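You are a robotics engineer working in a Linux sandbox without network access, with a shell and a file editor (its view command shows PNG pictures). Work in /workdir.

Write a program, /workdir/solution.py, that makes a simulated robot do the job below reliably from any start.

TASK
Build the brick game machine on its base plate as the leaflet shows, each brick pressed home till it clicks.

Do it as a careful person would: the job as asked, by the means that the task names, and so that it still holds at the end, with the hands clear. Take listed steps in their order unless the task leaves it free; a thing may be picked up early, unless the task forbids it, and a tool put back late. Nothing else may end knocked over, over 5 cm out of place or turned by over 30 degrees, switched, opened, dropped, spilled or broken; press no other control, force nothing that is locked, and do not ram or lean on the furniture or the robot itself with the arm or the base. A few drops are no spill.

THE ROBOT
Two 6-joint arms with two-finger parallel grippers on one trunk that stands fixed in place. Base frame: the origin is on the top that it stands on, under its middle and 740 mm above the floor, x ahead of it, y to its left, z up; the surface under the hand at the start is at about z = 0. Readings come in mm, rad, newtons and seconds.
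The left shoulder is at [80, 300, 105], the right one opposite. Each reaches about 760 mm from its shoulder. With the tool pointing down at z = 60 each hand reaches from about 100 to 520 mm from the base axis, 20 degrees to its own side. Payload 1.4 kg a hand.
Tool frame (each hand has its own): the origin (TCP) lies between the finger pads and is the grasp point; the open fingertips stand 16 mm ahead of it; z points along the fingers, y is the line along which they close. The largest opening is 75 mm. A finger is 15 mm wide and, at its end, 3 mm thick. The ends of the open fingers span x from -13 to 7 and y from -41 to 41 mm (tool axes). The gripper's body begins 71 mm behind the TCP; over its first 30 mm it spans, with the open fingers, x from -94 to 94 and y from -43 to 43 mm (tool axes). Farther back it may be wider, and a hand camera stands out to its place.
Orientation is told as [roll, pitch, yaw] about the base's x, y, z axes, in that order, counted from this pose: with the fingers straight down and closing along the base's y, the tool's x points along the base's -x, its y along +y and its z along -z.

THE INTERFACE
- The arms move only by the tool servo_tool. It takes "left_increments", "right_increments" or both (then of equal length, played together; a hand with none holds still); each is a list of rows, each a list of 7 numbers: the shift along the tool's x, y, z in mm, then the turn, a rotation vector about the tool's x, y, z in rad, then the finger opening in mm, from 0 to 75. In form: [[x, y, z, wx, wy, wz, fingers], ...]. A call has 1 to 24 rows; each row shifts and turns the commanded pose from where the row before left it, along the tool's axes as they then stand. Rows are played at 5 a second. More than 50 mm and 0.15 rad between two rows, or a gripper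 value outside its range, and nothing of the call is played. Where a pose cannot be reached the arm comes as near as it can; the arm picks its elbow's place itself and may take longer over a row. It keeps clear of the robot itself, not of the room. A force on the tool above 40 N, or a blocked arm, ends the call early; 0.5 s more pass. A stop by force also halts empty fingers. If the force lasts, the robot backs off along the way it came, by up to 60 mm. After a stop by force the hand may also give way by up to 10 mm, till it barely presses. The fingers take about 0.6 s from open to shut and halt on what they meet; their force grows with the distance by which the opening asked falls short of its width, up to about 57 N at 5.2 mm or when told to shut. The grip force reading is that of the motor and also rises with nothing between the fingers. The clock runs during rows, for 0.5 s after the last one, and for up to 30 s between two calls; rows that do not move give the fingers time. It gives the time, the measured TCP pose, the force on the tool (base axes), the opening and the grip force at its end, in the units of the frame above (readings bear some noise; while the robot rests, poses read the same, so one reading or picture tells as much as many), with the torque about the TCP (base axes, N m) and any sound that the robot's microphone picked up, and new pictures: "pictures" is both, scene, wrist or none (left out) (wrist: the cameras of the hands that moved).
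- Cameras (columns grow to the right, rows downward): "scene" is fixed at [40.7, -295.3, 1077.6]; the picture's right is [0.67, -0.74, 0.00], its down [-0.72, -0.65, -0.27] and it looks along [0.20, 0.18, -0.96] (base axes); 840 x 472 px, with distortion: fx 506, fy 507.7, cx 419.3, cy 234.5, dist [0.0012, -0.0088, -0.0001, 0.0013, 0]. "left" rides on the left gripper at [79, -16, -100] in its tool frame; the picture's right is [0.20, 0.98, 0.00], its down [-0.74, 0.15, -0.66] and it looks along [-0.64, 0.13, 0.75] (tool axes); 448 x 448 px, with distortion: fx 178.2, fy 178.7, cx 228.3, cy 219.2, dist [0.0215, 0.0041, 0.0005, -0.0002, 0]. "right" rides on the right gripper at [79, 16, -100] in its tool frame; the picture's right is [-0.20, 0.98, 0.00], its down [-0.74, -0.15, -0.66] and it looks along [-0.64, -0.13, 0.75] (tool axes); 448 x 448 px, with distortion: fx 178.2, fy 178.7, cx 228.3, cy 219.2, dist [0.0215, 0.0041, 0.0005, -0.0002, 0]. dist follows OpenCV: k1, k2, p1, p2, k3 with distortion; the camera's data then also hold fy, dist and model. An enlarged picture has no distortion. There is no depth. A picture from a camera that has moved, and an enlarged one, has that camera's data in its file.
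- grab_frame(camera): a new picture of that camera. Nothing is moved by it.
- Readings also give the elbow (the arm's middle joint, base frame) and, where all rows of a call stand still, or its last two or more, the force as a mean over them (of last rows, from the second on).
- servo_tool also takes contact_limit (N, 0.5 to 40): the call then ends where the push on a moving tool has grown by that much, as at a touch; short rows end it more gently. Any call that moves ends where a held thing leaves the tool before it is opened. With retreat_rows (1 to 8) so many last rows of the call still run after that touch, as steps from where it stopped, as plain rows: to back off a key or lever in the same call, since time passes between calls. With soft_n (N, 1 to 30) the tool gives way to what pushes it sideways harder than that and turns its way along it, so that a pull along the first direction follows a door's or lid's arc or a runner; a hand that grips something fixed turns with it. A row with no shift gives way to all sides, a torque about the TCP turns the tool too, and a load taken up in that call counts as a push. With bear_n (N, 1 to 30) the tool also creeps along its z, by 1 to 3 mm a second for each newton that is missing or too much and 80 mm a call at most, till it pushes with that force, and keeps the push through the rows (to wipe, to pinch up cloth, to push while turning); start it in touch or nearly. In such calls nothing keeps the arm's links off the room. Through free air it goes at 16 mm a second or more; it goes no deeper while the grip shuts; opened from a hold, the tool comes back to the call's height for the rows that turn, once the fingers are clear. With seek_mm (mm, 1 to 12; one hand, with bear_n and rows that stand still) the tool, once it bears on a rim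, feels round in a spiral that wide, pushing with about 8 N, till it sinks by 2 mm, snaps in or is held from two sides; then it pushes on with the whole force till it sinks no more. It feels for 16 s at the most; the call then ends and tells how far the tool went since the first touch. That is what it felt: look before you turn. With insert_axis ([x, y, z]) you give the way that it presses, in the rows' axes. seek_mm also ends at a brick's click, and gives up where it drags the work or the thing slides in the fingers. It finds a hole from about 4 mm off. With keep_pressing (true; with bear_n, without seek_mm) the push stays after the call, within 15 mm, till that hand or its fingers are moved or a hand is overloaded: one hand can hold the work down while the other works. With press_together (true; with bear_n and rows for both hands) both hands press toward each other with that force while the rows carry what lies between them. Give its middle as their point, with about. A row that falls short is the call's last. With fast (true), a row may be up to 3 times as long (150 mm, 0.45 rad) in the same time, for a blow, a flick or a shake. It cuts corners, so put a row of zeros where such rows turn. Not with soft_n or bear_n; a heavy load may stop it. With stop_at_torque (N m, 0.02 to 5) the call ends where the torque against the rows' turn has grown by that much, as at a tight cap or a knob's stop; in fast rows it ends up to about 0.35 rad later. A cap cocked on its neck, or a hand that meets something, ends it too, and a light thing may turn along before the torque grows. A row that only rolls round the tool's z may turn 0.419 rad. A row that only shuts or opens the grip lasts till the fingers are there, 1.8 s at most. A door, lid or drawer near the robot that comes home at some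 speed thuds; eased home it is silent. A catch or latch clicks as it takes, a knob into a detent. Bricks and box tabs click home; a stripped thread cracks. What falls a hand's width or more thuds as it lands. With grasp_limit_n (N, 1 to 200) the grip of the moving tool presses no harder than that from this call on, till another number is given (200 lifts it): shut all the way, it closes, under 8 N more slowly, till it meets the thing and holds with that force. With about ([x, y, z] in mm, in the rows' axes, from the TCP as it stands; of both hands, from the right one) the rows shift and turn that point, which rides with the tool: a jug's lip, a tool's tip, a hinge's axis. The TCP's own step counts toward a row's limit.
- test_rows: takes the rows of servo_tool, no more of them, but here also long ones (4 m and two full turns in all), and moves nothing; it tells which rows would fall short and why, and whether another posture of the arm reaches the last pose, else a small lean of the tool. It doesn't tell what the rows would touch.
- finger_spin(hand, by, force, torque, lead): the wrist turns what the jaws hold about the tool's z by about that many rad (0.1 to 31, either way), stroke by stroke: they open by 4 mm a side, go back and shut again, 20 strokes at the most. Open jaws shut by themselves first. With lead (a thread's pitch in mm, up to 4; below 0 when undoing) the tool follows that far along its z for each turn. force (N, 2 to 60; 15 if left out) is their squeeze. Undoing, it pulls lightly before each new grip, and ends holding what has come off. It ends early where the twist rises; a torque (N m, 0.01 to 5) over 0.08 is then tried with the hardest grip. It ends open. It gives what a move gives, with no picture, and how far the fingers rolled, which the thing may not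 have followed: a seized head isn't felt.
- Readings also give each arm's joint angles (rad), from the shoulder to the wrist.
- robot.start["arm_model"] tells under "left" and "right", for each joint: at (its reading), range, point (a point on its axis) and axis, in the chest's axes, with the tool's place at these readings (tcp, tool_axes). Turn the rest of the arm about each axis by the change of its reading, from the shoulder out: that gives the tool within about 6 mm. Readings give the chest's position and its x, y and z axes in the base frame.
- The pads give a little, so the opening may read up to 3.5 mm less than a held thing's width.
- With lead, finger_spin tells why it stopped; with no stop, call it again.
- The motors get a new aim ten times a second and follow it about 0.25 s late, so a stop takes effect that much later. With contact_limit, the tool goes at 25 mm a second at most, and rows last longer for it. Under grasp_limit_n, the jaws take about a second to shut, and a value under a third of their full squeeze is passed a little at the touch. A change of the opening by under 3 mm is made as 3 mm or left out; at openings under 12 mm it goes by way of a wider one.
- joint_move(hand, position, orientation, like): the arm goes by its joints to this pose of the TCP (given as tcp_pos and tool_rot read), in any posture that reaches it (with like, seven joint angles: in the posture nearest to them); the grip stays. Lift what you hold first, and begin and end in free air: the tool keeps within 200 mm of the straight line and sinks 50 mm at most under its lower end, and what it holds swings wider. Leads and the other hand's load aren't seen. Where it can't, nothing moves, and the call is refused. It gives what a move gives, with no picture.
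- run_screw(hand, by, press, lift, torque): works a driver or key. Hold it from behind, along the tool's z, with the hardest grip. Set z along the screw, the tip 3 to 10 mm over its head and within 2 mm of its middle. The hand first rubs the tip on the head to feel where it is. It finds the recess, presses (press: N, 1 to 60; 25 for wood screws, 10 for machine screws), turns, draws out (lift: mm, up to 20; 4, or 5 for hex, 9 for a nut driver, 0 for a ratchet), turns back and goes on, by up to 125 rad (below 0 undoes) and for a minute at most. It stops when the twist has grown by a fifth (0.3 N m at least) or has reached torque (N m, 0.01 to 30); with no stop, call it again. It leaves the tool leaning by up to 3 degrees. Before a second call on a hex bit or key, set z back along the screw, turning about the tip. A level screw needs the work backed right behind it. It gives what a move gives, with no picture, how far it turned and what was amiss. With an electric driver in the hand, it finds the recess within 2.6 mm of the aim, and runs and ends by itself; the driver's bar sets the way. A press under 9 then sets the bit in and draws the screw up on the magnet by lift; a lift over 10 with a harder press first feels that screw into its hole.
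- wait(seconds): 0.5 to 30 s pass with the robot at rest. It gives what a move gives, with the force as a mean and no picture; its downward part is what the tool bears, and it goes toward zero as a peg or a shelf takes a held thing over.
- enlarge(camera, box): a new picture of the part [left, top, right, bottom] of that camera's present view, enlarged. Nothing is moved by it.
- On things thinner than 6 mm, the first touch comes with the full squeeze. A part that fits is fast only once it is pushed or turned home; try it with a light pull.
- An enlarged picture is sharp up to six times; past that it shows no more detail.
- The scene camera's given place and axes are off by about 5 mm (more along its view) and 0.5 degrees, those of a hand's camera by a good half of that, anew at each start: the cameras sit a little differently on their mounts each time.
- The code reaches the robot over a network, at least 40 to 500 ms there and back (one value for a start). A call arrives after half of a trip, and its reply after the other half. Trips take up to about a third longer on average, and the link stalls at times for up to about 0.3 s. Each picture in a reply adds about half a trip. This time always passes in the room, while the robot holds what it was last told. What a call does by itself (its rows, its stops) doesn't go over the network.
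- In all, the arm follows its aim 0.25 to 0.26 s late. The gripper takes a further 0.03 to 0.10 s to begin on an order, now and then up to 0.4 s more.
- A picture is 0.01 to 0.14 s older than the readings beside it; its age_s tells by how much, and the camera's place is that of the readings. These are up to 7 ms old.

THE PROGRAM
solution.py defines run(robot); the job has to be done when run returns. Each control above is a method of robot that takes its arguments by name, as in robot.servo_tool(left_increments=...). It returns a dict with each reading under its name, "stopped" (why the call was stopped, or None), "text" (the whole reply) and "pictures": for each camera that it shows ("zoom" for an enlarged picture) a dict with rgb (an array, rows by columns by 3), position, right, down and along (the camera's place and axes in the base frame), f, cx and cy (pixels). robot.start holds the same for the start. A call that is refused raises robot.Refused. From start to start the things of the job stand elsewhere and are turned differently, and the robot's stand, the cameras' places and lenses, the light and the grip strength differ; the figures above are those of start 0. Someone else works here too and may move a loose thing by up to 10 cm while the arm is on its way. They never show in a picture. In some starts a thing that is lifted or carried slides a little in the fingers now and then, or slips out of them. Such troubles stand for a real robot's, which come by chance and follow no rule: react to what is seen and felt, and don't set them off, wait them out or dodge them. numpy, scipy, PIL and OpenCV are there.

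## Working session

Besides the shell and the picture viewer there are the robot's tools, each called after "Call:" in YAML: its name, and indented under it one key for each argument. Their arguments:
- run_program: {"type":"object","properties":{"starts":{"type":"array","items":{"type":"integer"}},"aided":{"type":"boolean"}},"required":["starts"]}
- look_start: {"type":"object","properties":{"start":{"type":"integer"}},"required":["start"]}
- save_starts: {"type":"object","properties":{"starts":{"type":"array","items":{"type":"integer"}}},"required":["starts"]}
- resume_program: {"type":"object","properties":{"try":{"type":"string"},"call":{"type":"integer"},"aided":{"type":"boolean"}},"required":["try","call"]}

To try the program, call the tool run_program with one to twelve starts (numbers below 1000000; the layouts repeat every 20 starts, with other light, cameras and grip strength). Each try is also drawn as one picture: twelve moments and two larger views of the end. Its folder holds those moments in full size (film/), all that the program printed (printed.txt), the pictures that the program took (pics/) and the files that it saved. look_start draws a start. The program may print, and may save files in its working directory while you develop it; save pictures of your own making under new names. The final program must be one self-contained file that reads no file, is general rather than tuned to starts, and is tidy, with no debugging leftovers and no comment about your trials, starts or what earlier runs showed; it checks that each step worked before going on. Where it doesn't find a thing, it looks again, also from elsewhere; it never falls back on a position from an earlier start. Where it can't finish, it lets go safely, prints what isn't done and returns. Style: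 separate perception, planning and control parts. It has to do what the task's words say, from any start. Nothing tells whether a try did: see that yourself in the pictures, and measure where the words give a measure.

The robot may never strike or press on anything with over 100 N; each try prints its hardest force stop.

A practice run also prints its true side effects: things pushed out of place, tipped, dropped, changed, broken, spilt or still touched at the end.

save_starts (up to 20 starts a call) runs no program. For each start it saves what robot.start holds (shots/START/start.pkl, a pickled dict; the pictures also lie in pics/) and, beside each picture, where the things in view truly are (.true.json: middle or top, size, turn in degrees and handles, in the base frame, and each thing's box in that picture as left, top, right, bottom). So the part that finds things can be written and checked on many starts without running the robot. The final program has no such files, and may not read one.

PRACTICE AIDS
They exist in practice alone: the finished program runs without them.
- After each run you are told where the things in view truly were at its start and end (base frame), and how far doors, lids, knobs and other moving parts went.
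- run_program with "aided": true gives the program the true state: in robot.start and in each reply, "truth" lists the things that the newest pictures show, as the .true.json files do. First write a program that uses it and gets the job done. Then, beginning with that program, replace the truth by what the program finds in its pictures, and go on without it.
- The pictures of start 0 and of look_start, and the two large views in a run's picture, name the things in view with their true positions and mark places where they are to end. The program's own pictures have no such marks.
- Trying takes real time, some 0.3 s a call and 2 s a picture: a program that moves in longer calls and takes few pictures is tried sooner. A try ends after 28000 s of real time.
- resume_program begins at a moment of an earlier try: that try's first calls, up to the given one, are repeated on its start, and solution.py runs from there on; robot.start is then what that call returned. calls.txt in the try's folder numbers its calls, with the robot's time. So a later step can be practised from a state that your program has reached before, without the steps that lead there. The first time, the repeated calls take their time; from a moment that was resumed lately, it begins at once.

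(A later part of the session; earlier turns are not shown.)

```bash
cd /workdir && wc -l src/*.py && cat mk.sh && cat src/00_head.py src/10_geometry.py src/15_arm_model.py src/20_kit.py
```

```text
    17 src/00_head.py
   102 src/10_geometry.py
   121 src/15_arm_model.py
    95 src/20_kit.py
   291 src/30_edges.py
   158 src/33_world.py
   180 src/35_find.py
    68 src/36_calibrate.py
    83 src/37_track.py
   248 src/50_space.py
   281 src/55_grasps.py
   209 src/60_arm.py
   165 src/65_station.py
   125 src/70_handling.py
   152 src/75_seating.py
   161 src/80_job.py
  2456 total
cat src/[0-8]*.py tmp/xlib.py tmp/x.py > solution.py
"""Builds the brick game machine of the leaflet on its base plate.

Lengths are in mm, angles in rad, forces in N. A pose is a 4 x 4 matrix; a
twist is a shift followed by a rotation vector, both in the axes of the pose
that it changes.
"""
import collections
import contextlib
import functools
import itertools
from dataclasses import dataclass, field, replace

import cv2
import numpy as np
from scipy.optimize import least_squares
from scipy.spatial import ConvexHull
from scipy.spatial.transform import Rotation


# =============================================================================
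# Geometry
# =============================================================================

X, Y, Z = np.eye(3)
ORIGIN = np.zeros(3)


def rot(vector):
    return cv2.Rodrigues(np.asarray(vector, float))[0]


def rotvec(matrix):
    return Rotation.from_matrix(matrix).as_rotvec()


def pose(rotation=None, position=ORIGIN):
    result = np.eye(4)
    if rotation is not None:
        result[:3, :3] = rotation
    result[:3, 3] = position
    return result


def shift(vector):
    return pose(None, vector)


def turn(vector):
    return pose(rot(vector))


def inverse(frame):
    return pose(frame[:3, :3].T, -frame[:3, :3].T @ frame[:3, 3])


def apply(frame, points):
    return np.asarray(points) @ frame[:3, :3].T + frame[:3, 3]


def twisted(frame, twist):
    return frame @ pose(rot(twist[3:]), twist[:3])


def twist_between(start, end):
    step = inverse(start) @ end
    return np.r_[step[:3, 3], rotvec(step[:3, :3])]


def norm(vectors):
    return np.linalg.norm(vectors, axis=-1)


def unit(vectors):
    return vectors / np.maximum(norm(vectors), 1e-9)[..., None]


def wrap(angle, period=2 * np.pi):
    return (angle + period / 2) % period - period / 2


def heading(frame):
    return np.arctan2(frame[1, 0], frame[0, 0])


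def ring(count):
    angles = (np.arange(count) + 0.5) * 2 * np.pi / count
    return np.c_[np.cos(angles), np.sin(angles), np.zeros(count)]


def box(low, high):
    return np.array(list(itertools.product(*zip(low, high))), float)


class Solid:
    """A convex body, given by its corners and the planes of its faces."""

    def __init__(self, corners, planes=None):
        self.corners = np.asarray(corners, float)
        if planes is None:
            planes = np.unique(ConvexHull(self.corners).equations.round(6) + 0.0, axis=0)
        self.planes = planes

    def moved(self, frame):
        normals = self.planes[:, :3] @ frame[:3, :3].T
        return Solid(apply(frame, self.corners), np.c_[normals, self.planes[:, 3] - normals @ frame[:3, 3]])

    def distance(self, points):
        """How far the points lie outside of the farthest face plane."""
        return (points @ self.planes[:, :3].T + self.planes[:, 3]).max(-1)

    def blocks(self, points, eye, margin):
        """Whether the body, grown by the margin, lies between the points and the eye."""
        height = points @ self.planes[:, :3].T + self.planes[:, 3] - margin
        slope = (eye - points) @ self.planes[:, :3].T
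        slope[np.abs(slope) < 1e-9] = 1e-9
        crossing = -height / slope
        enter = np.where(slope < 0, crossing, 0).max(1)
        leave = np.where(slope > 0, crossing, 1).min(1)
        return np.maximum(enter, 0) < np.minimum(leave, 1)


# =============================================================================
# Models of the arms and grippers
# =============================================================================

HANDS = {"left": 1, "right": -1}
MOVING_JOINTS = [0, 1, 3, 4, 5, 6]
JOINT_STIFFNESS = np.array([80, 80, 80, 10, 10, 10]) * 1e3
TOOL_DOWN = np.diag([-1.0, 1.0, -1.0])
FULL_OPENING = 75.0
TIP = 16.0
FINGER_SECTIONS = [(TIP, -5.5, 2.4), (-7.0, -23.3, 6.8), (-42.0, -58.0, 23.0), (-52.0, -95.0, 28.0)]


class Chain:
    """Kinematics of one arm: a turning base, three pitch joints, a sideways wrist joint and a roll."""

    def __init__(self, model, chest, side):
        at = np.array(model["at"])[MOVING_JOINTS]
        base, shoulder, elbow, wrist, hinge, roll = np.array(model["point"])[MOVING_JOINTS] + chest
        hinge_axis = unit(np.array(model["axis"][MOVING_JOINTS[4]]))
        crossing = hinge + hinge_axis * ((roll - hinge) @ hinge_axis)
        self.mirror = -side
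        self.limits = np.array(model["range"])[MOVING_JOINTS]
        self.base = np.r_[base[:2], shoulder[2]]
        self.shoulder = norm(shoulder - self.base)
        self.upper_arm, self.forearm, self.wrist = norm(elbow - shoulder), norm(wrist - elbow), norm(crossing - wrist)
        self.crook = np.arccos((wrist - elbow)[2] / self.forearm) - at[1] - at[2]
        self.tool = np.array(model["tool_axes"]) @ (np.array(model["tcp"]) + chest - crossing)

    def skeleton(self, q):
        """A point on each joint's axis, the axes, and the tool's pose."""
        facing = rot(Z * self.mirror * q[0])
        ahead, across = facing[:, 0], facing[:, 1]
        points = [self.base, self.base + ahead * self.shoulder]
        for length, angle in ((self.upper_arm, q[1]), (self.forearm, q[1] + q[2] + self.crook),
                              (self.wrist, q[1] + q[2] + q[3])):
            points.append(points[-1] + length * (ahead * np.sin(angle) + Z * np.cos(angle)))
        wrist = facing @ rot(Y * (q[1] + q[2] + q[3]))
        tool = wrist @ rot(X * self.mirror * (q[4] - np.pi / 2)) @ rot(Z * self.mirror * q[5])
        axes = [Z * self.mirror, across, across, across, wrist[:, 0] * self.mirror, tool[:, 2] * self.mirror]
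        return np.array(points + points[-1:]), np.array(axes), pose(tool, points[-1] + tool @ self.tool)

    def forward(self, q):
        return self.skeleton(q)[2]

    def jacobian(self, q, point=ORIGIN):
        """How a point of the tool frame moves and turns with the joints, in base axes."""
        points, axes, tool = self.skeleton(q)
        return np.c_[np.cross(axes, apply(tool, point) - points), axes].T

    def solve(self, tool):
        """Joint angles for a tool pose with the elbow up, or None if it is too far or too near."""
        x, y, z = apply(tool, -self.tool) - self.base
        bearing = np.arctan2(y, x)
        local = rot(-Z * bearing) @ tool[:3, :3]
        sideways = np.arcsin(np.clip(-local[1, 2], -1, 1))
        pitch = np.arctan2(local[0, 2], local[2, 2]) % (2 * np.pi)
        roll = heading(rot(-X * sideways) @ rot(-Y * pitch) @ local)
        out = np.hypot(x, y) - self.shoulder - self.wrist * np.sin(pitch)
        up = z - self.wrist * np.cos(pitch)
        cosine = (out ** 2 + up ** 2 - self.upper_arm ** 2 - self.forearm ** 2) / (2 * self.upper_arm * self.forearm)
        if abs(cosine) > 1:
            return None
        bend = np.arccos(cosine)
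        lean = np.arctan2(out, up) - np.arctan2(self.forearm * np.sin(bend), self.upper_arm + self.forearm * cosine)
        elbow = bend - self.crook
        return np.array([self.mirror * bearing, lean, elbow, pitch - lean - elbow,
                         np.pi / 2 + self.mirror * sideways, self.mirror * roll])

    def slack(self, q):
        """Angle left to the nearest joint limit; a nearly straight elbow counts as one."""
        if q is None:
            return -1.0
        return min((q - self.limits[:, 0]).min(), (self.limits[:, 1] - q).min(), q[2] + self.crook - 0.3)


def tool_pose(position, yaw=0.0, pitch=0.0, roll=0.0):
    return pose(rot(Z * yaw) @ rot(Y * pitch) @ rot(X * roll) @ TOOL_DOWN, position)


def finger_solids(opening, sections=3):
    """Both fingers in the tool frame, section by section from the tips."""
    return [Solid([(x, side * (opening / 2 + y), z) for z, back, thickness in FINGER_SECTIONS[k:k + 2]
                   for x in (back, 6.5) for y in (0, thickness)])
            for k in range(sections) for side in (-1, 1)]


class Calibration:
    """Where tool and hand camera truly are, given the motors' angles and the way each last pushed."""

    GEAR_PLAY = np.array([2.4, 0.8, 0.6, 2.0, 1.7, 1.2]) * 1e-3
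    SAG_PER_MM = np.array([0, 8, 10, 0, 0, 0]) * 1e-3 / 300
    USUAL_ERROR = np.array([4.5, 5.0, 3.0, 0.025, 0.04, 0.045])
    HAND_CENTRE = np.array([-44.0, 0, -130.0])

    def __init__(self, chain, mount):
        self.chain = chain
        middle = chain.solve(tool_pose(chain.base + [290, 0, -25]))
        self._usual_offsets = np.linalg.solve(chain.jacobian(middle), np.diag(self.USUAL_ERROR))
        self.set_mount(mount)

    def set_mount(self, mount):
        self._measured_mount = mount
        self.adjust(np.zeros(9))

    def adjust(self, values):
        """Takes the tool's error amid the workspace, then a turn of the camera about the fingertips, in usual sizes."""
        self.offsets = self._usual_offsets @ values[:6]
        self.mount = shift(TIP * Z) @ turn(values[6:] * 0.004) @ shift(-TIP * Z) @ self._measured_mount

    def deviation(self, q):
        return self.offsets - self.SAG_PER_MM * self.chain.jacobian(q, self.HAND_CENTRE)[2]

    def tool(self, q, push=0.0):
        return self.chain.forward(q + self.deviation(q) - self.GEAR_PLAY * push)

    def solve(self, tool):
        q = self.chain.solve(tool)
        return None if q is None else q - self.deviation(q)


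# =============================================================================
# The kit and the leaflet
# =============================================================================

PITCH = 16.0
BRICK_HEIGHT = 19.2
PLATE_HEIGHT = 6.4
SLOPE_LIP = 6.9
SIDE_PLAY = 0.3
STUD_HEIGHT = 4.05
STUD_RADIUS = 4.7
HOLE_RADIUS = 2.88
BOARD_HEIGHT = 9.0
BOARD_SIZE = np.array([300.0, 800.0])


class Kind:
    """A sort of piece. Its frame lies in the middle of its foot, x along it and z up."""

    def __init__(self, name, colour, length, width, height, form="box"):
        self.name, self.colour, self.height, self.form = name, colour, height, form
        self.look = colour, length, width, form
        self.half = np.array([length, width]) * PITCH / 2 - SIDE_PLAY
        a, b = self.half
        corners = box([-a, -b, 0], [a, b, height])
        self.studs = np.array([[(i - (length - 1) / 2) * PITCH, (j - (width - 1) / 2) * PITCH, height]
                               for i in range(length) for j in range(width)])
        self.symmetry = 4 if length == width else 2
        if form == "slope":
            profile = [(-b, 0), (-b, SLOPE_LIP), (0, height), (b, height), (b, 0)]
            corners = [(x, y, z) for x in (-a, a) for y, z in profile]
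            self.studs = self.studs[self.studs[:, 1] > 0]
            self.symmetry = 1
        elif form == "round":
            corners = np.concatenate([ring(24) * (a - 0.15) + level * Z for level in (0, height)])
            self.symmetry = 24
        self.solid = Solid(corners)
        self.centre = height / 2 * Z
        stud_tops = self.studs[:, None] + ring(8) * (STUD_RADIUS - 0.5) + STUD_HEIGHT * Z
        self.extremes = np.r_[self.solid.corners, stud_tops.reshape(-1, 3)]


BASE_PLATE = Kind("grey base plate", "grey", 6, 6, PLATE_HEIGHT)
PURPLE_2X4 = Kind("purple 2x4 brick", "purple", 4, 2, BRICK_HEIGHT)
PURPLE_1X4 = Kind("purple 1x4 brick", "purple", 4, 1, BRICK_HEIGHT)
PURPLE_1X2 = Kind("purple 1x2 brick", "purple", 2, 1, BRICK_HEIGHT)
PURPLE_PLATE = Kind("purple 2x4 plate", "purple", 4, 2, PLATE_HEIGHT)
BLACK_2X2 = Kind("black 2x2 brick", "black", 2, 2, BRICK_HEIGHT)
BLACK_PLATE = Kind("black 2x4 plate", "black", 4, 2, PLATE_HEIGHT)
TEAL_2X4 = Kind("teal 2x4 brick", "teal", 4, 2, BRICK_HEIGHT)
TEAL_SLOPE = Kind("teal sloped brick", "teal", 4, 2, BRICK_HEIGHT, "slope")
YELLOW_2X4 = Kind("yellow 2x4 brick", "yellow", 4, 2, BRICK_HEIGHT)
WHITE_PLATE = Kind("white 1x2 plate", "white", 2, 1, PLATE_HEIGHT)
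RED_ROUND = Kind("red round brick", "red", 1, 1, BRICK_HEIGHT, "round")


@dataclass(eq=False)
class Part:
    """A piece at its place in the frame of the base plate."""
    kind: Kind
    frame: np.ndarray
    step: int = 0


def leaflet_part(step, kind, columns, rows, bricks_below, plates_below=0):
    """Columns count 0 to 5 from the left, rows 0 to 5 from the machine's front."""
    position = [(np.mean(columns) - 2.5) * PITCH, (np.mean(rows) - 2.5) * PITCH,
                bricks_below * BRICK_HEIGHT + (1 + plates_below) * PLATE_HEIGHT]
    runs_backward = np.ptp(rows) > np.ptp(columns)
    return Part(kind, pose(rot(Z * np.pi / 2 * runs_backward), position), step)


LEAFLET = (
    Part(BASE_PLATE, pose(), 1),
    leaflet_part(2, PURPLE_2X4, (1, 4), (1, 2), 0),
    leaflet_part(2, PURPLE_2X4, (1, 4), (3, 4), 0),
    leaflet_part(3, PURPLE_2X4, (1, 4), (3, 4), 1),
    leaflet_part(3, BLACK_2X2, (2, 3), (1, 2), 1),
    leaflet_part(4, PURPLE_1X2, (1, 1), (1, 2), 1),
    leaflet_part(4, PURPLE_1X2, (4, 4), (1, 2), 1),
    leaflet_part(5, PURPLE_2X4, (1, 2), (1, 4), 2),
    leaflet_part(5, PURPLE_2X4, (3, 4), (1, 4), 2),
    leaflet_part(6, TEAL_SLOPE, (1, 4), (2, 3), 3),
    leaflet_part(6, PURPLE_1X4, (1, 4), (4, 4), 3),
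    leaflet_part(7, BLACK_PLATE, (1, 4), (0, 1), 3),
    leaflet_part(8, WHITE_PLATE, (3, 4), (0, 0), 3, 1),
    leaflet_part(8, RED_ROUND, (1, 1), (0, 0), 3, 1),
    leaflet_part(9, TEAL_2X4, (1, 4), (3, 4), 4),
    leaflet_part(10, YELLOW_2X4, (1, 4), (2, 3), 5),
    leaflet_part(10, PURPLE_1X4, (1, 4), (4, 4), 5),
    leaflet_part(11, PURPLE_PLATE, (1, 4), (3, 4), 6),
)
KIT = collections.Counter(part.kind for part in LEAFLET[1:])
```

```bash
cd /workdir && cat src/50_space.py src/55_grasps.py
```

```text
# =============================================================================
# Planning: free space, routes and viewpoints
# =============================================================================

PARKED = np.array([0, -0.55, 1.55, 1.4, np.pi / 2, 0])
DRAWN_BACK = np.array([-0.25, 1.6, 1.4, np.pi / 2])
HIGHEST_PIECE = 40.0
LEAST_WIDTH = 430.0
LEAST_SLACK = 0.07
HARDEST_PRESS = 34.0
SURVEY_BOXES = [(left, 0, left + 216, 216) for left in (0, 116, 232)]


def pressing_aim(chain, q, point, force):
    """The joint aims that make a point of the tool press straight down."""
    return q - chain.jacobian(q, point)[2] * force / JOINT_STIFFNESS


def table_cells(side, near, far):
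    """Places in front of the robot that lie between near and far to one side."""
    cells = np.array([(x, side * y, 10.0) for x in range(50, 560, 20) for y in np.arange(near, far, 20)]).reshape(-1, 3)
    feet = (cells[:, 0] < 125) & (np.abs(np.abs(cells[:, 1]) - 300) < 115)
    return cells[~feet & (norm(cells) > 85)]


@functools.cache
def hand_balls(opening, side):
    """Balls (x, y, z, radius) in the tool frame that cover fingers, gripper, camera and wrist."""
    levels, backs, thicknesses = np.array(FINGER_SECTIONS)[::-1].T
    balls = []
    for z in (16, 13, 9, 4, -2, -9, -18, -29, -42, -52):
        back, thickness = np.interp(z, levels, backs), np.interp(z, levels, thicknesses)
        balls += [(x, way * (opening / 2 + y), z, (TIP - z) / 20)
                  for x in np.linspace(back, 6.5, 3 if z > 0 else 6) for y in (0, thickness) for way in (-1, 1)]
    balls += [(x, y, z, 12) for x in (-86, -58, -30, -2) for y in (-36, -12, 12, 36) for z in (-70, -95)]
    balls += [(-44, 0, z, radius) for z, radius in ((-125, 36), (-166, 46), (-205, 46))]
    balls += [(85, -16 * side, -107, 19), (55, -12 * side, -120, 12), (25, -8 * side, -130, 14)]
    return np.array(balls, float)


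def link_balls(chain, q):
    """Balls that cover elbow and forearm; the forearm's tube starts beside the elbow's axis."""
    (_, shoulder, elbow, wrist, *_), axes, _ = chain.skeleton(q)
    corner = wrist - rot(-axes[1] * chain.crook) @ (wrist - elbow) * np.cos(chain.crook)
    return np.c_[[(shoulder + 2 * elbow) / 3, elbow, *np.linspace(corner, wrist, 5)], [42, 55, 48, 38, 38, 38, 50]]


def link_block(start, end, across, radius):
    along = unit(end - start)
    return block(pose(np.c_[np.cross(across, along), across, along], start),
                 [-radius, -radius, 0], [radius, radius, norm(end - start)])


def arm_blocks(chain, q):
    """Upper arm, forearm and hand."""
    points, axes, tool = chain.skeleton(q)
    return [link_block(points[1], points[2], axes[1], 40), link_block(points[2], points[3], axes[1], 40),
            block(tool, [-100, -70, -260], [105, 70, 20])]


def stand_blocks(arms):
    """The camera pole and the arms' feet, amply."""
    blocks = [block(pose(), [-52, -52, 0], [52, 52, 45]), block(pose(), [-150, -40, 0], [35, 40, 900])]
    for arm in arms:
        foot = shift(arm.chain.base * (X + Y))
        blocks += [block(foot, [-38, -102, 0], [38, 102, 10]), block(foot, [-38, -38, 0], [38, 38, 60]),
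                   block(foot, [-52, -52, 60], [56, 52, 140])]
    return blocks


def stand_gaps(chain, points):
    """How far the points lie outside of the margin that the robot keeps from its feet, shoulders and pole."""
    def beyond(*excesses):
        return np.sqrt(sum(np.maximum(excess, 0) ** 2 for excess in excesses))

    x, y, z = points.T
    ahead, aside = np.abs(x - chain.base[0]), np.abs(np.abs(y) - abs(chain.base[1]))
    return np.min([beyond(ahead - 38, aside - 102, z - 10) - 16, beyond(np.hypot(ahead, aside) - 38, z - 130) - 20,
                   beyond(np.hypot(x, y) - 40, z - 30) - 17, beyond(x + 0.1 * z, np.abs(y)) - 30,
                   beyond(x, np.abs(y) - 200, z - 90) - 20], 0)


def upper_arm_gaps(shoulder, elbow, points):
    along = np.clip((points - shoulder) @ (elbow - shoulder) / norm(elbow - shoulder) ** 2, 0, 1)
    return norm(points - shoulder - np.outer(along, elbow - shoulder)) - 34


def room_blocks(world):
    """Table, board, and bounds that keep the hands off the leaflet and the walls."""
    far, board = 2000, world.board
    if board is None:
        blocks = [block(pose(), [-far] * 3, [far, far, HIGHEST_PIECE])]
        foot, half_width, right, left = [480, 0, 0], far, -LEAST_WIDTH, LEAST_WIDTH
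    else:
        blocks = [block(pose(), [-far] * 3, [far, far, 0]), block(pose(), [*board.low, -far], [*board.high, BOARD_HEIGHT])]
        foot, half_width = [board.high[0] + 30, (board.low[1] + board.high[1]) / 2, 0], 235
        right, left = min(board.low[1] - 140, -LEAST_WIDTH), max(board.high[1] + 140, LEAST_WIDTH)
    leaflet = block(shift(foot) @ turn(0.25 * Y), [0, -half_width, 0], [far, half_width, far])
    return blocks + [leaflet, block(pose(), [foot[0] + 130, -far, 0], [far] * 3),
                     block(pose(), [-far, left, 0], [far] * 3), block(pose(), [-far] * 3, [far, right, far])]


class Blocks:
    """Boxes, stacked for quick measuring."""

    def __init__(self, blocks):
        frames = np.array([frame for frame, _ in blocks])
        self.axes, self.halves = frames[:, :3, :3], np.array([half for _, half in blocks])[:, None]
        self.middles = frames[:, None, :3, 3] @ self.axes

    def distances(self, points):
        beyond = np.abs(points @ self.axes - self.middles) - self.halves
        outside = np.maximum(beyond, 0)
        deepest = np.maximum(np.maximum(beyond[..., 0], beyond[..., 1]), beyond[..., 2])
        return (np.sqrt(np.einsum("bni,bni->bn", outside, outside)) + np.minimum(deepest, 0)).min(0)

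    def clearance(self, frame, balls):
        return (self.distances(apply(frame, balls[:, :3])) - balls[:, 3]).min()


class Space:
    """The room that one arm has among the given things, which are widened by a margin."""

    def __init__(self, arm, arms, world, things, margin=0.0):
        self.arm = arm
        blocks = room_blocks(world) + [each for thing in things for each in thing.blocks]
        blocks = [(frame, half + margin * (1 - np.abs(frame[2, :3]))) for frame, half in blocks]
        for other in arms:
            if other is not arm:
                blocks += arm_blocks(other.chain, PARKED)
        self.blocks = Blocks(blocks)

    def posture(self, tool, slack=LEAST_SLACK):
        q = self.arm.calibration.solve(tool)
        return q if self.arm.chain.slack(q) >= slack else None

    def clearance(self, q, opening, load=np.zeros((0, 3))):
        """The least gap around the hand and the points of its load."""
        balls = np.r_[hand_balls(round(opening), self.arm.side), np.c_[load, np.zeros(len(load))]]
        links = link_balls(self.arm.chain, q)
        return min(self.blocks.clearance(self.arm.calibration.tool(q), balls), self.blocks.clearance(pose(), links),
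                   (stand_gaps(self.arm.chain, links[2:, :3]) - links[2:, 3]).min(), self.own_clearance(q, opening))

    def own_clearance(self, q, opening):
        """The least gap between the hand and the robot itself."""
        (_, shoulder, elbow, *_), _, tool = self.arm.chain.skeleton(q)
        balls = hand_balls(round(opening), self.arm.side)
        points = apply(tool, balls[:, :3])
        return (np.minimum(stand_gaps(self.arm.chain, points), upper_arm_gaps(shoulder, elbow, points)) - balls[:, 3]).min()

    def route(self, start, goal, opening, load=np.zeros((0, 3))):
        """Postures that lead from start to goal, over things or drawn back where need be."""
        def detours(q):
            lifted = [q + lift * np.array([0, -1, 0.3, 0, 0, 0]) for lift in (0.12, 0.3)]
            drawn_back = np.r_[q[0], DRAWN_BACK, q[5]]
            return [[], lifted[:1], lifted[1:], [drawn_back], [lifted[0], drawn_back]]

        def travel(path):
            return np.r_[0, np.cumsum(norm(np.diff(path, axis=0) * [350, 350, 300, 220, 170, 100]))]

        def shortfall(path):
            marks = travel(path)
            for gone in np.arange(8, marks[-1], 16):
                q = np.array([np.interp(gone, marks, column) for column in path.T])
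                wanted = min(22, first + 0.15 * gone, last + 0.15 * (marks[-1] - gone)) - 2
                yield wanted - self.clearance(q, opening, load)

        first, last = (self.clearance(q, opening, load) for q in (start, goal))
        paths = [np.array([start, *out, *back[::-1], goal]) for out in detours(start) for back in detours(goal)]
        for path in sorted(paths, key=lambda path: travel(path)[-1]):
            if all(missing <= 0 for missing in shortfall(path)):
                return list(path[1:])
        return list(min(paths, key=lambda path: sum(max(missing, 0) for missing in shortfall(path)))[1:])

    def viewpoints(self, centre, distance, asides=(0, 0.55, -0.55)):
        """Postures that show a point in the free half of the hand's picture, the steepest view first."""
        mount = self.arm.calibration.mount
        bearing = np.arctan2(*(centre - self.arm.chain.base)[1::-1])
        tools = [tool_pose(ORIGIN, bearing, lean, sway) @ turn(Z * roll) for lean in np.arange(-1.0, 0.45, 0.2)
                 for sway in np.arange(-0.6, 0.65, 0.2) for roll in np.arange(-2.4, 2.5, 0.6)]
        for aside in asides:
            sight = mount[:3, :3] @ unit(np.array([aside, -0.52, 1]))
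            for tool in sorted(tools, key=lambda tool: tool[2, :3] @ sight):
                tool[:3, 3] = centre - tool[:3, :3] @ (mount[:3, 3] + distance * sight)
                q = self.posture(tool) if tool[2, :3] @ sight < -0.5 else None
                if q is not None and self.clearance(q, FULL_OPENING) > 20:
                    yield q

    def cover(self, cells, variant=0):
        """Few postures, each with a box of the hand's picture, that together show the cells from above."""
        arm, lens, random = self.arm, Picture(self.arm.lens, pose()), np.random.default_rng(variant)
        room = Solid(box([-58, -58, 0], [58, 58, 140])).moved(shift(arm.chain.base * (X + Y)))
        fingers = [solid.moved(inverse(arm.calibration.mount)) for solid in finger_solids(FULL_OPENING, 2)]
        shots = []
        for q in random.uniform([-1.3, -0.7, 1.0, 1.2, 0.8, -1.9], [1.7, 0.4, 2.1, 1.45, 2.35, 1.9], (1800, 6)):
            if arm.chain.forward(q)[2, 3] < 110 or self.clearance(q, FULL_OPENING) < 20:
                continue
            camera = arm.calibration.tool(q) @ arm.calibration.mount
            seen, eye = apply(inverse(camera), cells), camera[:3, 3]
            good = (norm(seen) < 450) & (eye[2] > 0.72 * norm(seen)) & ~room.blocks(cells, eye, 0)
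            for finger in fingers:
                good &= ~finger.blocks(seen, ORIGIN, 12)
            pixels, margin = lens.project(seen), 36 * lens.f / np.maximum(seen[:, 2:], 1)
            shots += [(q, area, good & ((pixels - margin > area[:2]) & (pixels + margin < area[2:])).all(1))
                      for area in SURVEY_BOXES]
        shown, chosen = np.array([shot[2] for shot in shots]), []
        while shown.sum(1).max() > 1:
            best = shown.sum(1).argmax()
            chosen.append(shots[best][:2])
            shown = shown[:, ~shown[best]]
        return sorted(chosen, key=lambda shot: (shot[0][5] > 0, shot[0][0] * np.sign(shot[0][5])))

    def diverse_viewpoints(self, centre, count, distances):
        """Views of a point from postures that differ as much as they can, the steepest view first."""
        options = []
        for distance in distances:
            if len(options) < 5 * count:
                options += itertools.islice(self.viewpoints(centre, distance, (-0.2, 0.2)), 50 * count)
        options, chosen = np.array(options), options[:1]
        while len(chosen) < min(count, len(options)):
            chosen.append(options[norm((options[:, None] - chosen) * [2, 2, 2, 2, 2, 1]).min(1).argmax()])
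        return chosen

    def release_pose(self, held, opening, spots):
        """The tool's pose that lays the held piece on the first spot it can, tipped as little as need be."""
        for spot, tip in itertools.product(spots, sorted(np.arange(-0.4, 0.41, 0.1), key=abs)):
            tool = spot @ inverse(held.frame) @ shift(held.centre) @ turn(tip * Y) @ shift(-held.centre)
            tool[2, 3] += apply(spot, held.shape.extremes)[:, 2].min() - apply(tool, held.extremes)[:, 2].min()
            q = self.posture(tool, 0.05)
            if q is not None and self.posture(shift(30 * Z) @ tool, 0.05) is not None and self.clearance(q, opening) > -2:
                return tool
        return None

    def fingertip_pose(self, point, along):
        """The tool's pose to press down on a point of a row of studs with the shut fingers, or None."""
        options = []
        for yaw, pitch, roll in itertools.product(np.arange(4) * np.pi / 2, np.arange(-0.8, 0.65, 0.2), (0, -0.4, 0.4)):
            tool = tool_pose(ORIGIN, along + yaw, pitch, roll)
            tip = np.array([np.clip(-30 * pitch, FINGER_SECTIONS[0][1], 6.5), 0, TIP])
            tool[:3, 3] = point - apply(tool, tip)
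            q, above = self.posture(tool), self.posture(shift(20 * Z) @ tool)
            if q is None or above is None or self.arm.chain.slack(pressing_aim(self.arm.chain, q, tip, HARDEST_PRESS)) < 0.03:
                continue
            if self.clearance(self.arm.calibration.solve(shift(4 * Z) @ tool), 0) > 2:
                options.append((norm(self.arm.chain.jacobian(q, tip)[2, 3:]) + 60 * (yaw % np.pi > 1) + 50 * abs(pitch), tool))
        return min(options, key=lambda option: option[0], default=(0, None))[1]


# =============================================================================
# Planning: grasps, and the way of each piece from the table to its place
# =============================================================================

STANDOFF = 42.0
SET_DOWN_COST = 6.0


@dataclass(eq=False)
class Grasp:
    tool: np.ndarray  # in the piece's frame
    width: float
    facing: int       # the side of the piece that the camera is on
    pitch: float      # lean of the tool about the line along which the fingers close
    on_studs: bool = False
    skew: tuple = (0, 0, 0)  # the turn that the closing fingers will give the piece

    @property
    def across(self):
        """The piece's axis between the faces that are gripped."""
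        return rot(self.skew).T @ self.tool[:3, 1]

    @property
    def opening(self):
        """For the approach. A grasp of the studs begins with the fingertips on the piece's top."""
        return self.width + 4.4 if self.on_studs else min(FULL_OPENING, self.width + 14 + 22 * norm(self.skew))

    @property
    def release(self):
        return self.width + (2.5 if self.on_studs else 6)


def facings(kind):
    """Index, yaw and gripped width for each side that a piece can be taken from."""
    count = 16 if kind.form == "round" else 4
    for index in range(count):
        if index % 2 or kind.form != "slope":
            yield index, 2 * np.pi * index / count, 2 * kind.half[1 - index % 2]


def tip_corners(tool):
    return apply(tool, [(x, 0, TIP) for x in (FINGER_SECTIONS[0][1], 6.5)])


def engaged_studs(part):
    """The studs that the part is pressed onto, in its own frame."""
    studs = apply(inverse(part.frame), np.concatenate([apply(other.frame, other.kind.studs) for other in LEAFLET]))
    return studs[(np.abs(studs) < [*part.kind.half, 1]).all(1)]


@functools.cache
def building_grasps(part):
    """Grasps from above whose pads lie over the middle of the studs that take the part."""
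    kind, middle = part.kind, engaged_studs(part).mean(0)
    loads = [middle, -middle] if norm(middle) > 1 else [middle]
    grasps = []
    for (facing, yaw, width), pitch, load in itertools.product(facings(kind), np.arange(-0.75, 0.5, 0.15), loads):
        holds = [(width, 5, 8.5, False) if kind.height == BRICK_HEIGHT else (width, 2, 1.5, False)]
        if len(kind.studs) == 2 and facing % 2 and abs(pitch) < 0.35:
            holds.append((PITCH + 2 * STUD_RADIUS, 1.5, kind.height + 0.6, True))
        for gripped, pad, lowest, on_studs in holds:
            tool = tool_pose(load, yaw, pitch)
            tool = tool @ shift([-0.5, -load @ tool[:3, 1], pad - TIP])
            tool[2, 3] += lowest - tip_corners(tool)[:, 2].min()
            grasps.append(Grasp(tool, gripped, facing, pitch, on_studs))
    return grasps


@functools.cache
def moving_grasps(kind):
    """Grasps from all around, with the fingertips short of the faces that the piece may lie on."""
    inner = Solid(box([*-kind.half, 0], [*kind.half, kind.height])).planes
    inner[:, 3] += np.where(np.abs(inner[:, 2]) > 0.5, 1.0 if kind.height == PLATE_HEIGHT else 6.0, 4.0)
    grasps = []
    for (facing, yaw, width), pitch in itertools.product(facings(kind), np.radians(np.arange(-180, 180, 10))):
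        tool = tool_pose(kind.centre, yaw, pitch) @ shift([-0.5, 0, 4 - TIP])
        ahead = inner[inner[:, :3] @ tool[:3, 2] > 0.3]
        excess = (tip_corners(tool) @ ahead[:, :3].T + ahead[:, 3]) / (ahead[:, :3] @ tool[:3, 2])
        grasps.append(Grasp(tool @ shift(-Z * max(0, excess.max())), width, facing, pitch))
    return grasps


def skewed(grasps, piece):
    """For a piece in a tight place: the narrow grasps, turned a little about the vertical."""
    middle = shift(piece.kind.centre)
    return [replace(grasp, tool=middle @ turn(skew) @ inverse(middle) @ grasp.tool, skew=skew)
            for grasp in grasps if grasp.width < 40 for skew in np.outer([-0.35, -0.18, 0.18, 0.35], piece.frame[2, :3])]


def away_from_neighbours(part, others):
    """The level way, in the model's axes, that leads from the part away from those beside it."""
    def blocked(way):
        points = apply(part.frame, part.kind.studs * (X + Y) + PLATE_HEIGHT / 4 * Z) + way * PITCH * 0.6
        return any((other.kind.solid.distance(apply(inverse(other.frame), points)) < 0).any() for other in others)

    return sum((-way for way in (X, Y, -X, -Y) if blocked(way)), ORIGIN)


def filled(parts, point):
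    return any(part.kind.solid.distance(apply(inverse(part.frame), point)) < 0.5 for part in parts)


def juts_out(part):
    """Whether there is air below the studs that take the part, so that a hard push would pry its bearer off."""
    foot = apply(part.frame, engaged_studs(part)[0])
    return not all(filled(LEAFLET, foot - depth * Z) for depth in np.arange(1, foot[2], PLATE_HEIGHT))


def rising_forces(part):
    """A light touch, then small steps from where the part's studs may go in up to what they can need."""
    count = len(engaged_studs(part))
    most = min(7 + 5 * count, 6 + 3.5 * count if juts_out(part) else HARDEST_PRESS)
    return [3.5, *np.arange(max(2 * count + 1, 5), most - 0.5, 1 + count / 2), most]


@dataclass(eq=False)
class PressingSpot:
    part: Part
    top: np.ndarray  # in the model's frame
    forces: np.ndarray


def pressing_spots(parts):
    """Where fingertips can press the parts home, the newest first and each one's middle before its ends."""
    for part in parts[:0:-1]:
        studs = engaged_studs(part)
        if juts_out(part):
            groups, forces = studs[:, None], np.arange(3, 10, 1.5)
        else:
            groups = [studs] + [studs[studs[:, 0] * way > 0] for way in (-1, 1)]
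            forces = np.arange(4, min(14 + 3.5 * len(studs), HARDEST_PRESS + 1), 5)
        for group in groups:
            top = apply(part.frame, group.mean(0) + (part.kind.height + STUD_HEIGHT) * Z)
            if not filled(parts, top):
                yield PressingSpot(part, top, forces)


def free_places(arms, world, without=None):
    """Level places with room around them: one that both arms reach, and one before each arm."""
    things = [thing for thing in world.things if thing is not without]
    places = np.concatenate([table_cells(side, 0, 380) for side in HANDS.values()])
    places[:, 2] = world.board.height(places)
    places = places[(np.abs(world.board.inside(places)) > 52) & (places[:, 0] < world.board.high[0])]
    room = Blocks([each for thing in things for each in thing.blocks] + stand_blocks(arms)).distances(places)
    merit = np.minimum(room, 85) + 0.4 * np.minimum(norm(places - world.model.frame[:3, 3]), 190) - 1000 * (room < 45)
    strain = [0.3 * np.maximum(np.abs(norm(places - arm.chain.base) - 340) - 60, 0) for arm in arms]
    return places[sorted({(merit - each).argmax() for each in (np.max(strain, 0), *strain)})]


def spots_at(places, rests):
    return [shift(place + rest.height * Z) @ turn(Z * angle) @ rest.frame
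            for rest in rests for place in places for angle in np.arange(12) * np.pi / 6]


def spots_as_held(arms, world, arm):
    """Where the piece in this arm's hand could be laid, the least change of posture first."""
    def change(spot):
        q = arm.calibration.solve(spot @ inverse(arm.held.frame))
        return np.inf if q is None else norm(q - arm.q) + 3 * (1 - spot[2, 2])

    return sorted(spots_at(free_places(arms, world), arm.held.shape.all_rests), key=change)


@dataclass
class Move:
    """Take a piece, then build it in or, if a spot is given, set it down there."""
    cost: float
    piece: Thing
    arm: object
    grasp: Grasp
    spot: np.ndarray = None


class Planner:
    """Plans for one part of the leaflet in the world as it now stands."""

    def __init__(self, arms, world, part, handicaps):
        self.arms, self.world, self.part, self.kind, self.handicaps = arms, world, part, part.kind, handicaps
        self.exact = {arm: Space(arm, arms, world, world.things) for arm in arms}
        self.building_cost = functools.cache(self._building_cost)

    def seat(self, arm, tool_in_piece, release, lenient=False):
        """Cost and pose of the best of the equal ways to seat a piece that is held like this."""
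        slack = LEAST_SLACK - 0.03 * lenient
        space, load = self.exact[arm], engaged_studs(self.part).mean(0)
        best = np.inf, None
        for target in equal_poses(self.kind, self.part.frame):
            tool = self.world.model.frame @ target @ tool_in_piece
            point = apply(inverse(target @ tool_in_piece) @ self.part.frame, load)
            off_load = abs((apply(tool, point) - apply(tool, (TIP - 4) * Z)) @ np.cross(Z, tool[:3, 1]))
            q = space.posture(tool, slack)
            if off_load > 6.5 or q is None or space.posture(shift(30 * Z) @ tool, slack) is None:
                continue
            aim = pressing_aim(arm.chain, q, point, HARDEST_PRESS)
            gap = space.clearance(q, release)
            if arm.chain.slack(aim) > slack - 0.04 and gap > -0.9 * lenient:
                cost = (norm(arm.chain.jacobian(q, point)[2, 3:]) / 60) ** 2 + 2 / (1 + gap) + off_load / 4
                flat_view = max(0, 0.55 - unit(arm.calibration.mount[:3, 3] - point) @ tool[2, :3])
                best = min(best, (cost + 0.15 / arm.chain.slack(q) + 30 * flat_view, target), key=lambda option: option[0])
        return best

    def _building_cost(self, arm, grasp):
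        return self.seat(arm, grasp.tool, grasp.release)[0] + 3 * grasp.on_studs + (grasp.width > 40)

    def _holds(self, spaces, frame, grasps):
        """The cost of each arm and grasp that can take a piece lying at this pose."""
        costs = {}
        for space, grasp in itertools.product(spaces, grasps):
            tool = frame @ grasp.tool
            if tool[2, 2] > -0.5 or abs(tool[2, 1]) > 0.47 or grasp.on_studs and frame[2, 2] < 0.995:
                continue
            if self.kind.form == "round" and abs(tool[2, 1]) > 0.2:
                continue
            q, above = space.posture(tool), space.posture(shift(STANDOFF * Z) @ tool)
            if q is None or above is None or space.clearance(q, grasp.opening) < -3:
                continue
            gap = space.clearance(space.arm.calibration.solve(shift(3 * Z) @ tool), grasp.opening)
            if gap > 0.5 and space.clearance(above, grasp.opening) > 3:
                costs[space.arm, grasp] = (4 * (1 + tool[2, 2]) + 6 / (1 + gap) + 0.1 / space.arm.chain.slack(q)
                                           + 8 * norm(grasp.skew) + self.handicaps[space.arm, grasp.facing])
        return costs

    def _direct(self, spaces, piece):
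        holds = self._holds(spaces, piece.frame, building_grasps(self.part))
        moves = [Move(cost + self.building_cost(*hold), piece, *hold) for hold, cost in holds.items()]
        return min(moves, key=lambda move: move.cost, default=Move(np.inf, piece, None, None))

    def _by_way_of_table(self, spaces, piece, limit):
        """The first move of the cheapest series that sets the piece down, up to three times, until it can be built in."""
        def link(source, target):
            options = [(cost + other_cost + 20 * wrap(grasp.pitch - other.pitch) ** 2, arm, grasp)
                       for (arm, grasp), cost in source.items() for (other_arm, other), other_cost in target.items()
                       if arm is other_arm and grasp.facing == other.facing and abs(wrap(grasp.pitch - other.pitch)) < 0.36]
            return min(options, key=lambda option: option[0], default=(np.inf, None, None))

        def first_move(holds, goals):
            moves = [Move(cost + to_go + SET_DOWN_COST, piece, arm, grasp, spot)
                     for to_go, spot, there in goals for cost, arm, grasp in [link(holds, there)]]
            return min(moves, key=lambda move: move.cost, default=Move(np.inf, piece, None, None))

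        places, grasps = free_places(self.arms, self.world, piece), moving_grasps(self.kind)
        start = self._holds(spaces, piece.frame, grasps + skewed(grasps, piece))
        goals = [(self._direct(spaces, Thing(piece.shape, spot)).cost, spot) for spot in spots_at(places, piece.shape.rests[:1])]
        goals = [(cost, spot, self._holds(spaces, spot, grasps)) for cost, spot in goals if cost < limit]
        best = first_move(start, goals)
        if start and best.cost == limit == np.inf:
            stops = [(spot, self._holds(spaces, spot, grasps)) for spot in spots_at(places, piece.shape.all_rests)]
            for _ in range(2):
                if best.cost == np.inf:
                    goals = [(first_move(holds, goals).cost, spot, holds) for spot, holds in stops]
                    best = first_move(start, goals)
        return best

    def next_move(self):
        """The best move with any of the pieces of the part's kind, or None."""
        spaces = {piece: [Space(arm, self.arms, self.world, [t for t in self.world.things if t is not piece], 2.0)
                          for arm in self.arms] for piece in self.world.pieces if piece.kind is self.kind}
        moves = sorted((self._direct(spaces[piece], piece) for piece in spaces), key=lambda move: move.cost)
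        for move in moves:
            if move.cost > SET_DOWN_COST + 7:
                detour = self._by_way_of_table(spaces[move.piece], move.piece, move.cost - SET_DOWN_COST)
                move = min(move, detour, key=lambda option: option.cost)
            if move.cost < np.inf:
                return move
        return None


def best_heading(arms, world):
    """The base plate's pose, of its four equal ones, in which the parts are easiest to seat."""
    def effort(frame):
        total = 0
        for count, part in enumerate(LEAFLET[1:], 1):
            planner = Planner(arms, World(world.board, Thing(model_shape(LEAFLET[:count]), frame)), part, None)
            grasps = [grasp for grasp in building_grasps(part) if grasp.facing < 4 and -0.7 < grasp.pitch < 0.2]
            costs = [min(planner.building_cost(arm, grasp) for grasp in grasps) for arm in arms]
            total += min(*costs, 100) + 0.3 * min(max(costs), 10)
        return total - 8 * frame[0, 1]

    return min(equal_poses(BASE_PLATE, world.model.frame), key=effort)
```

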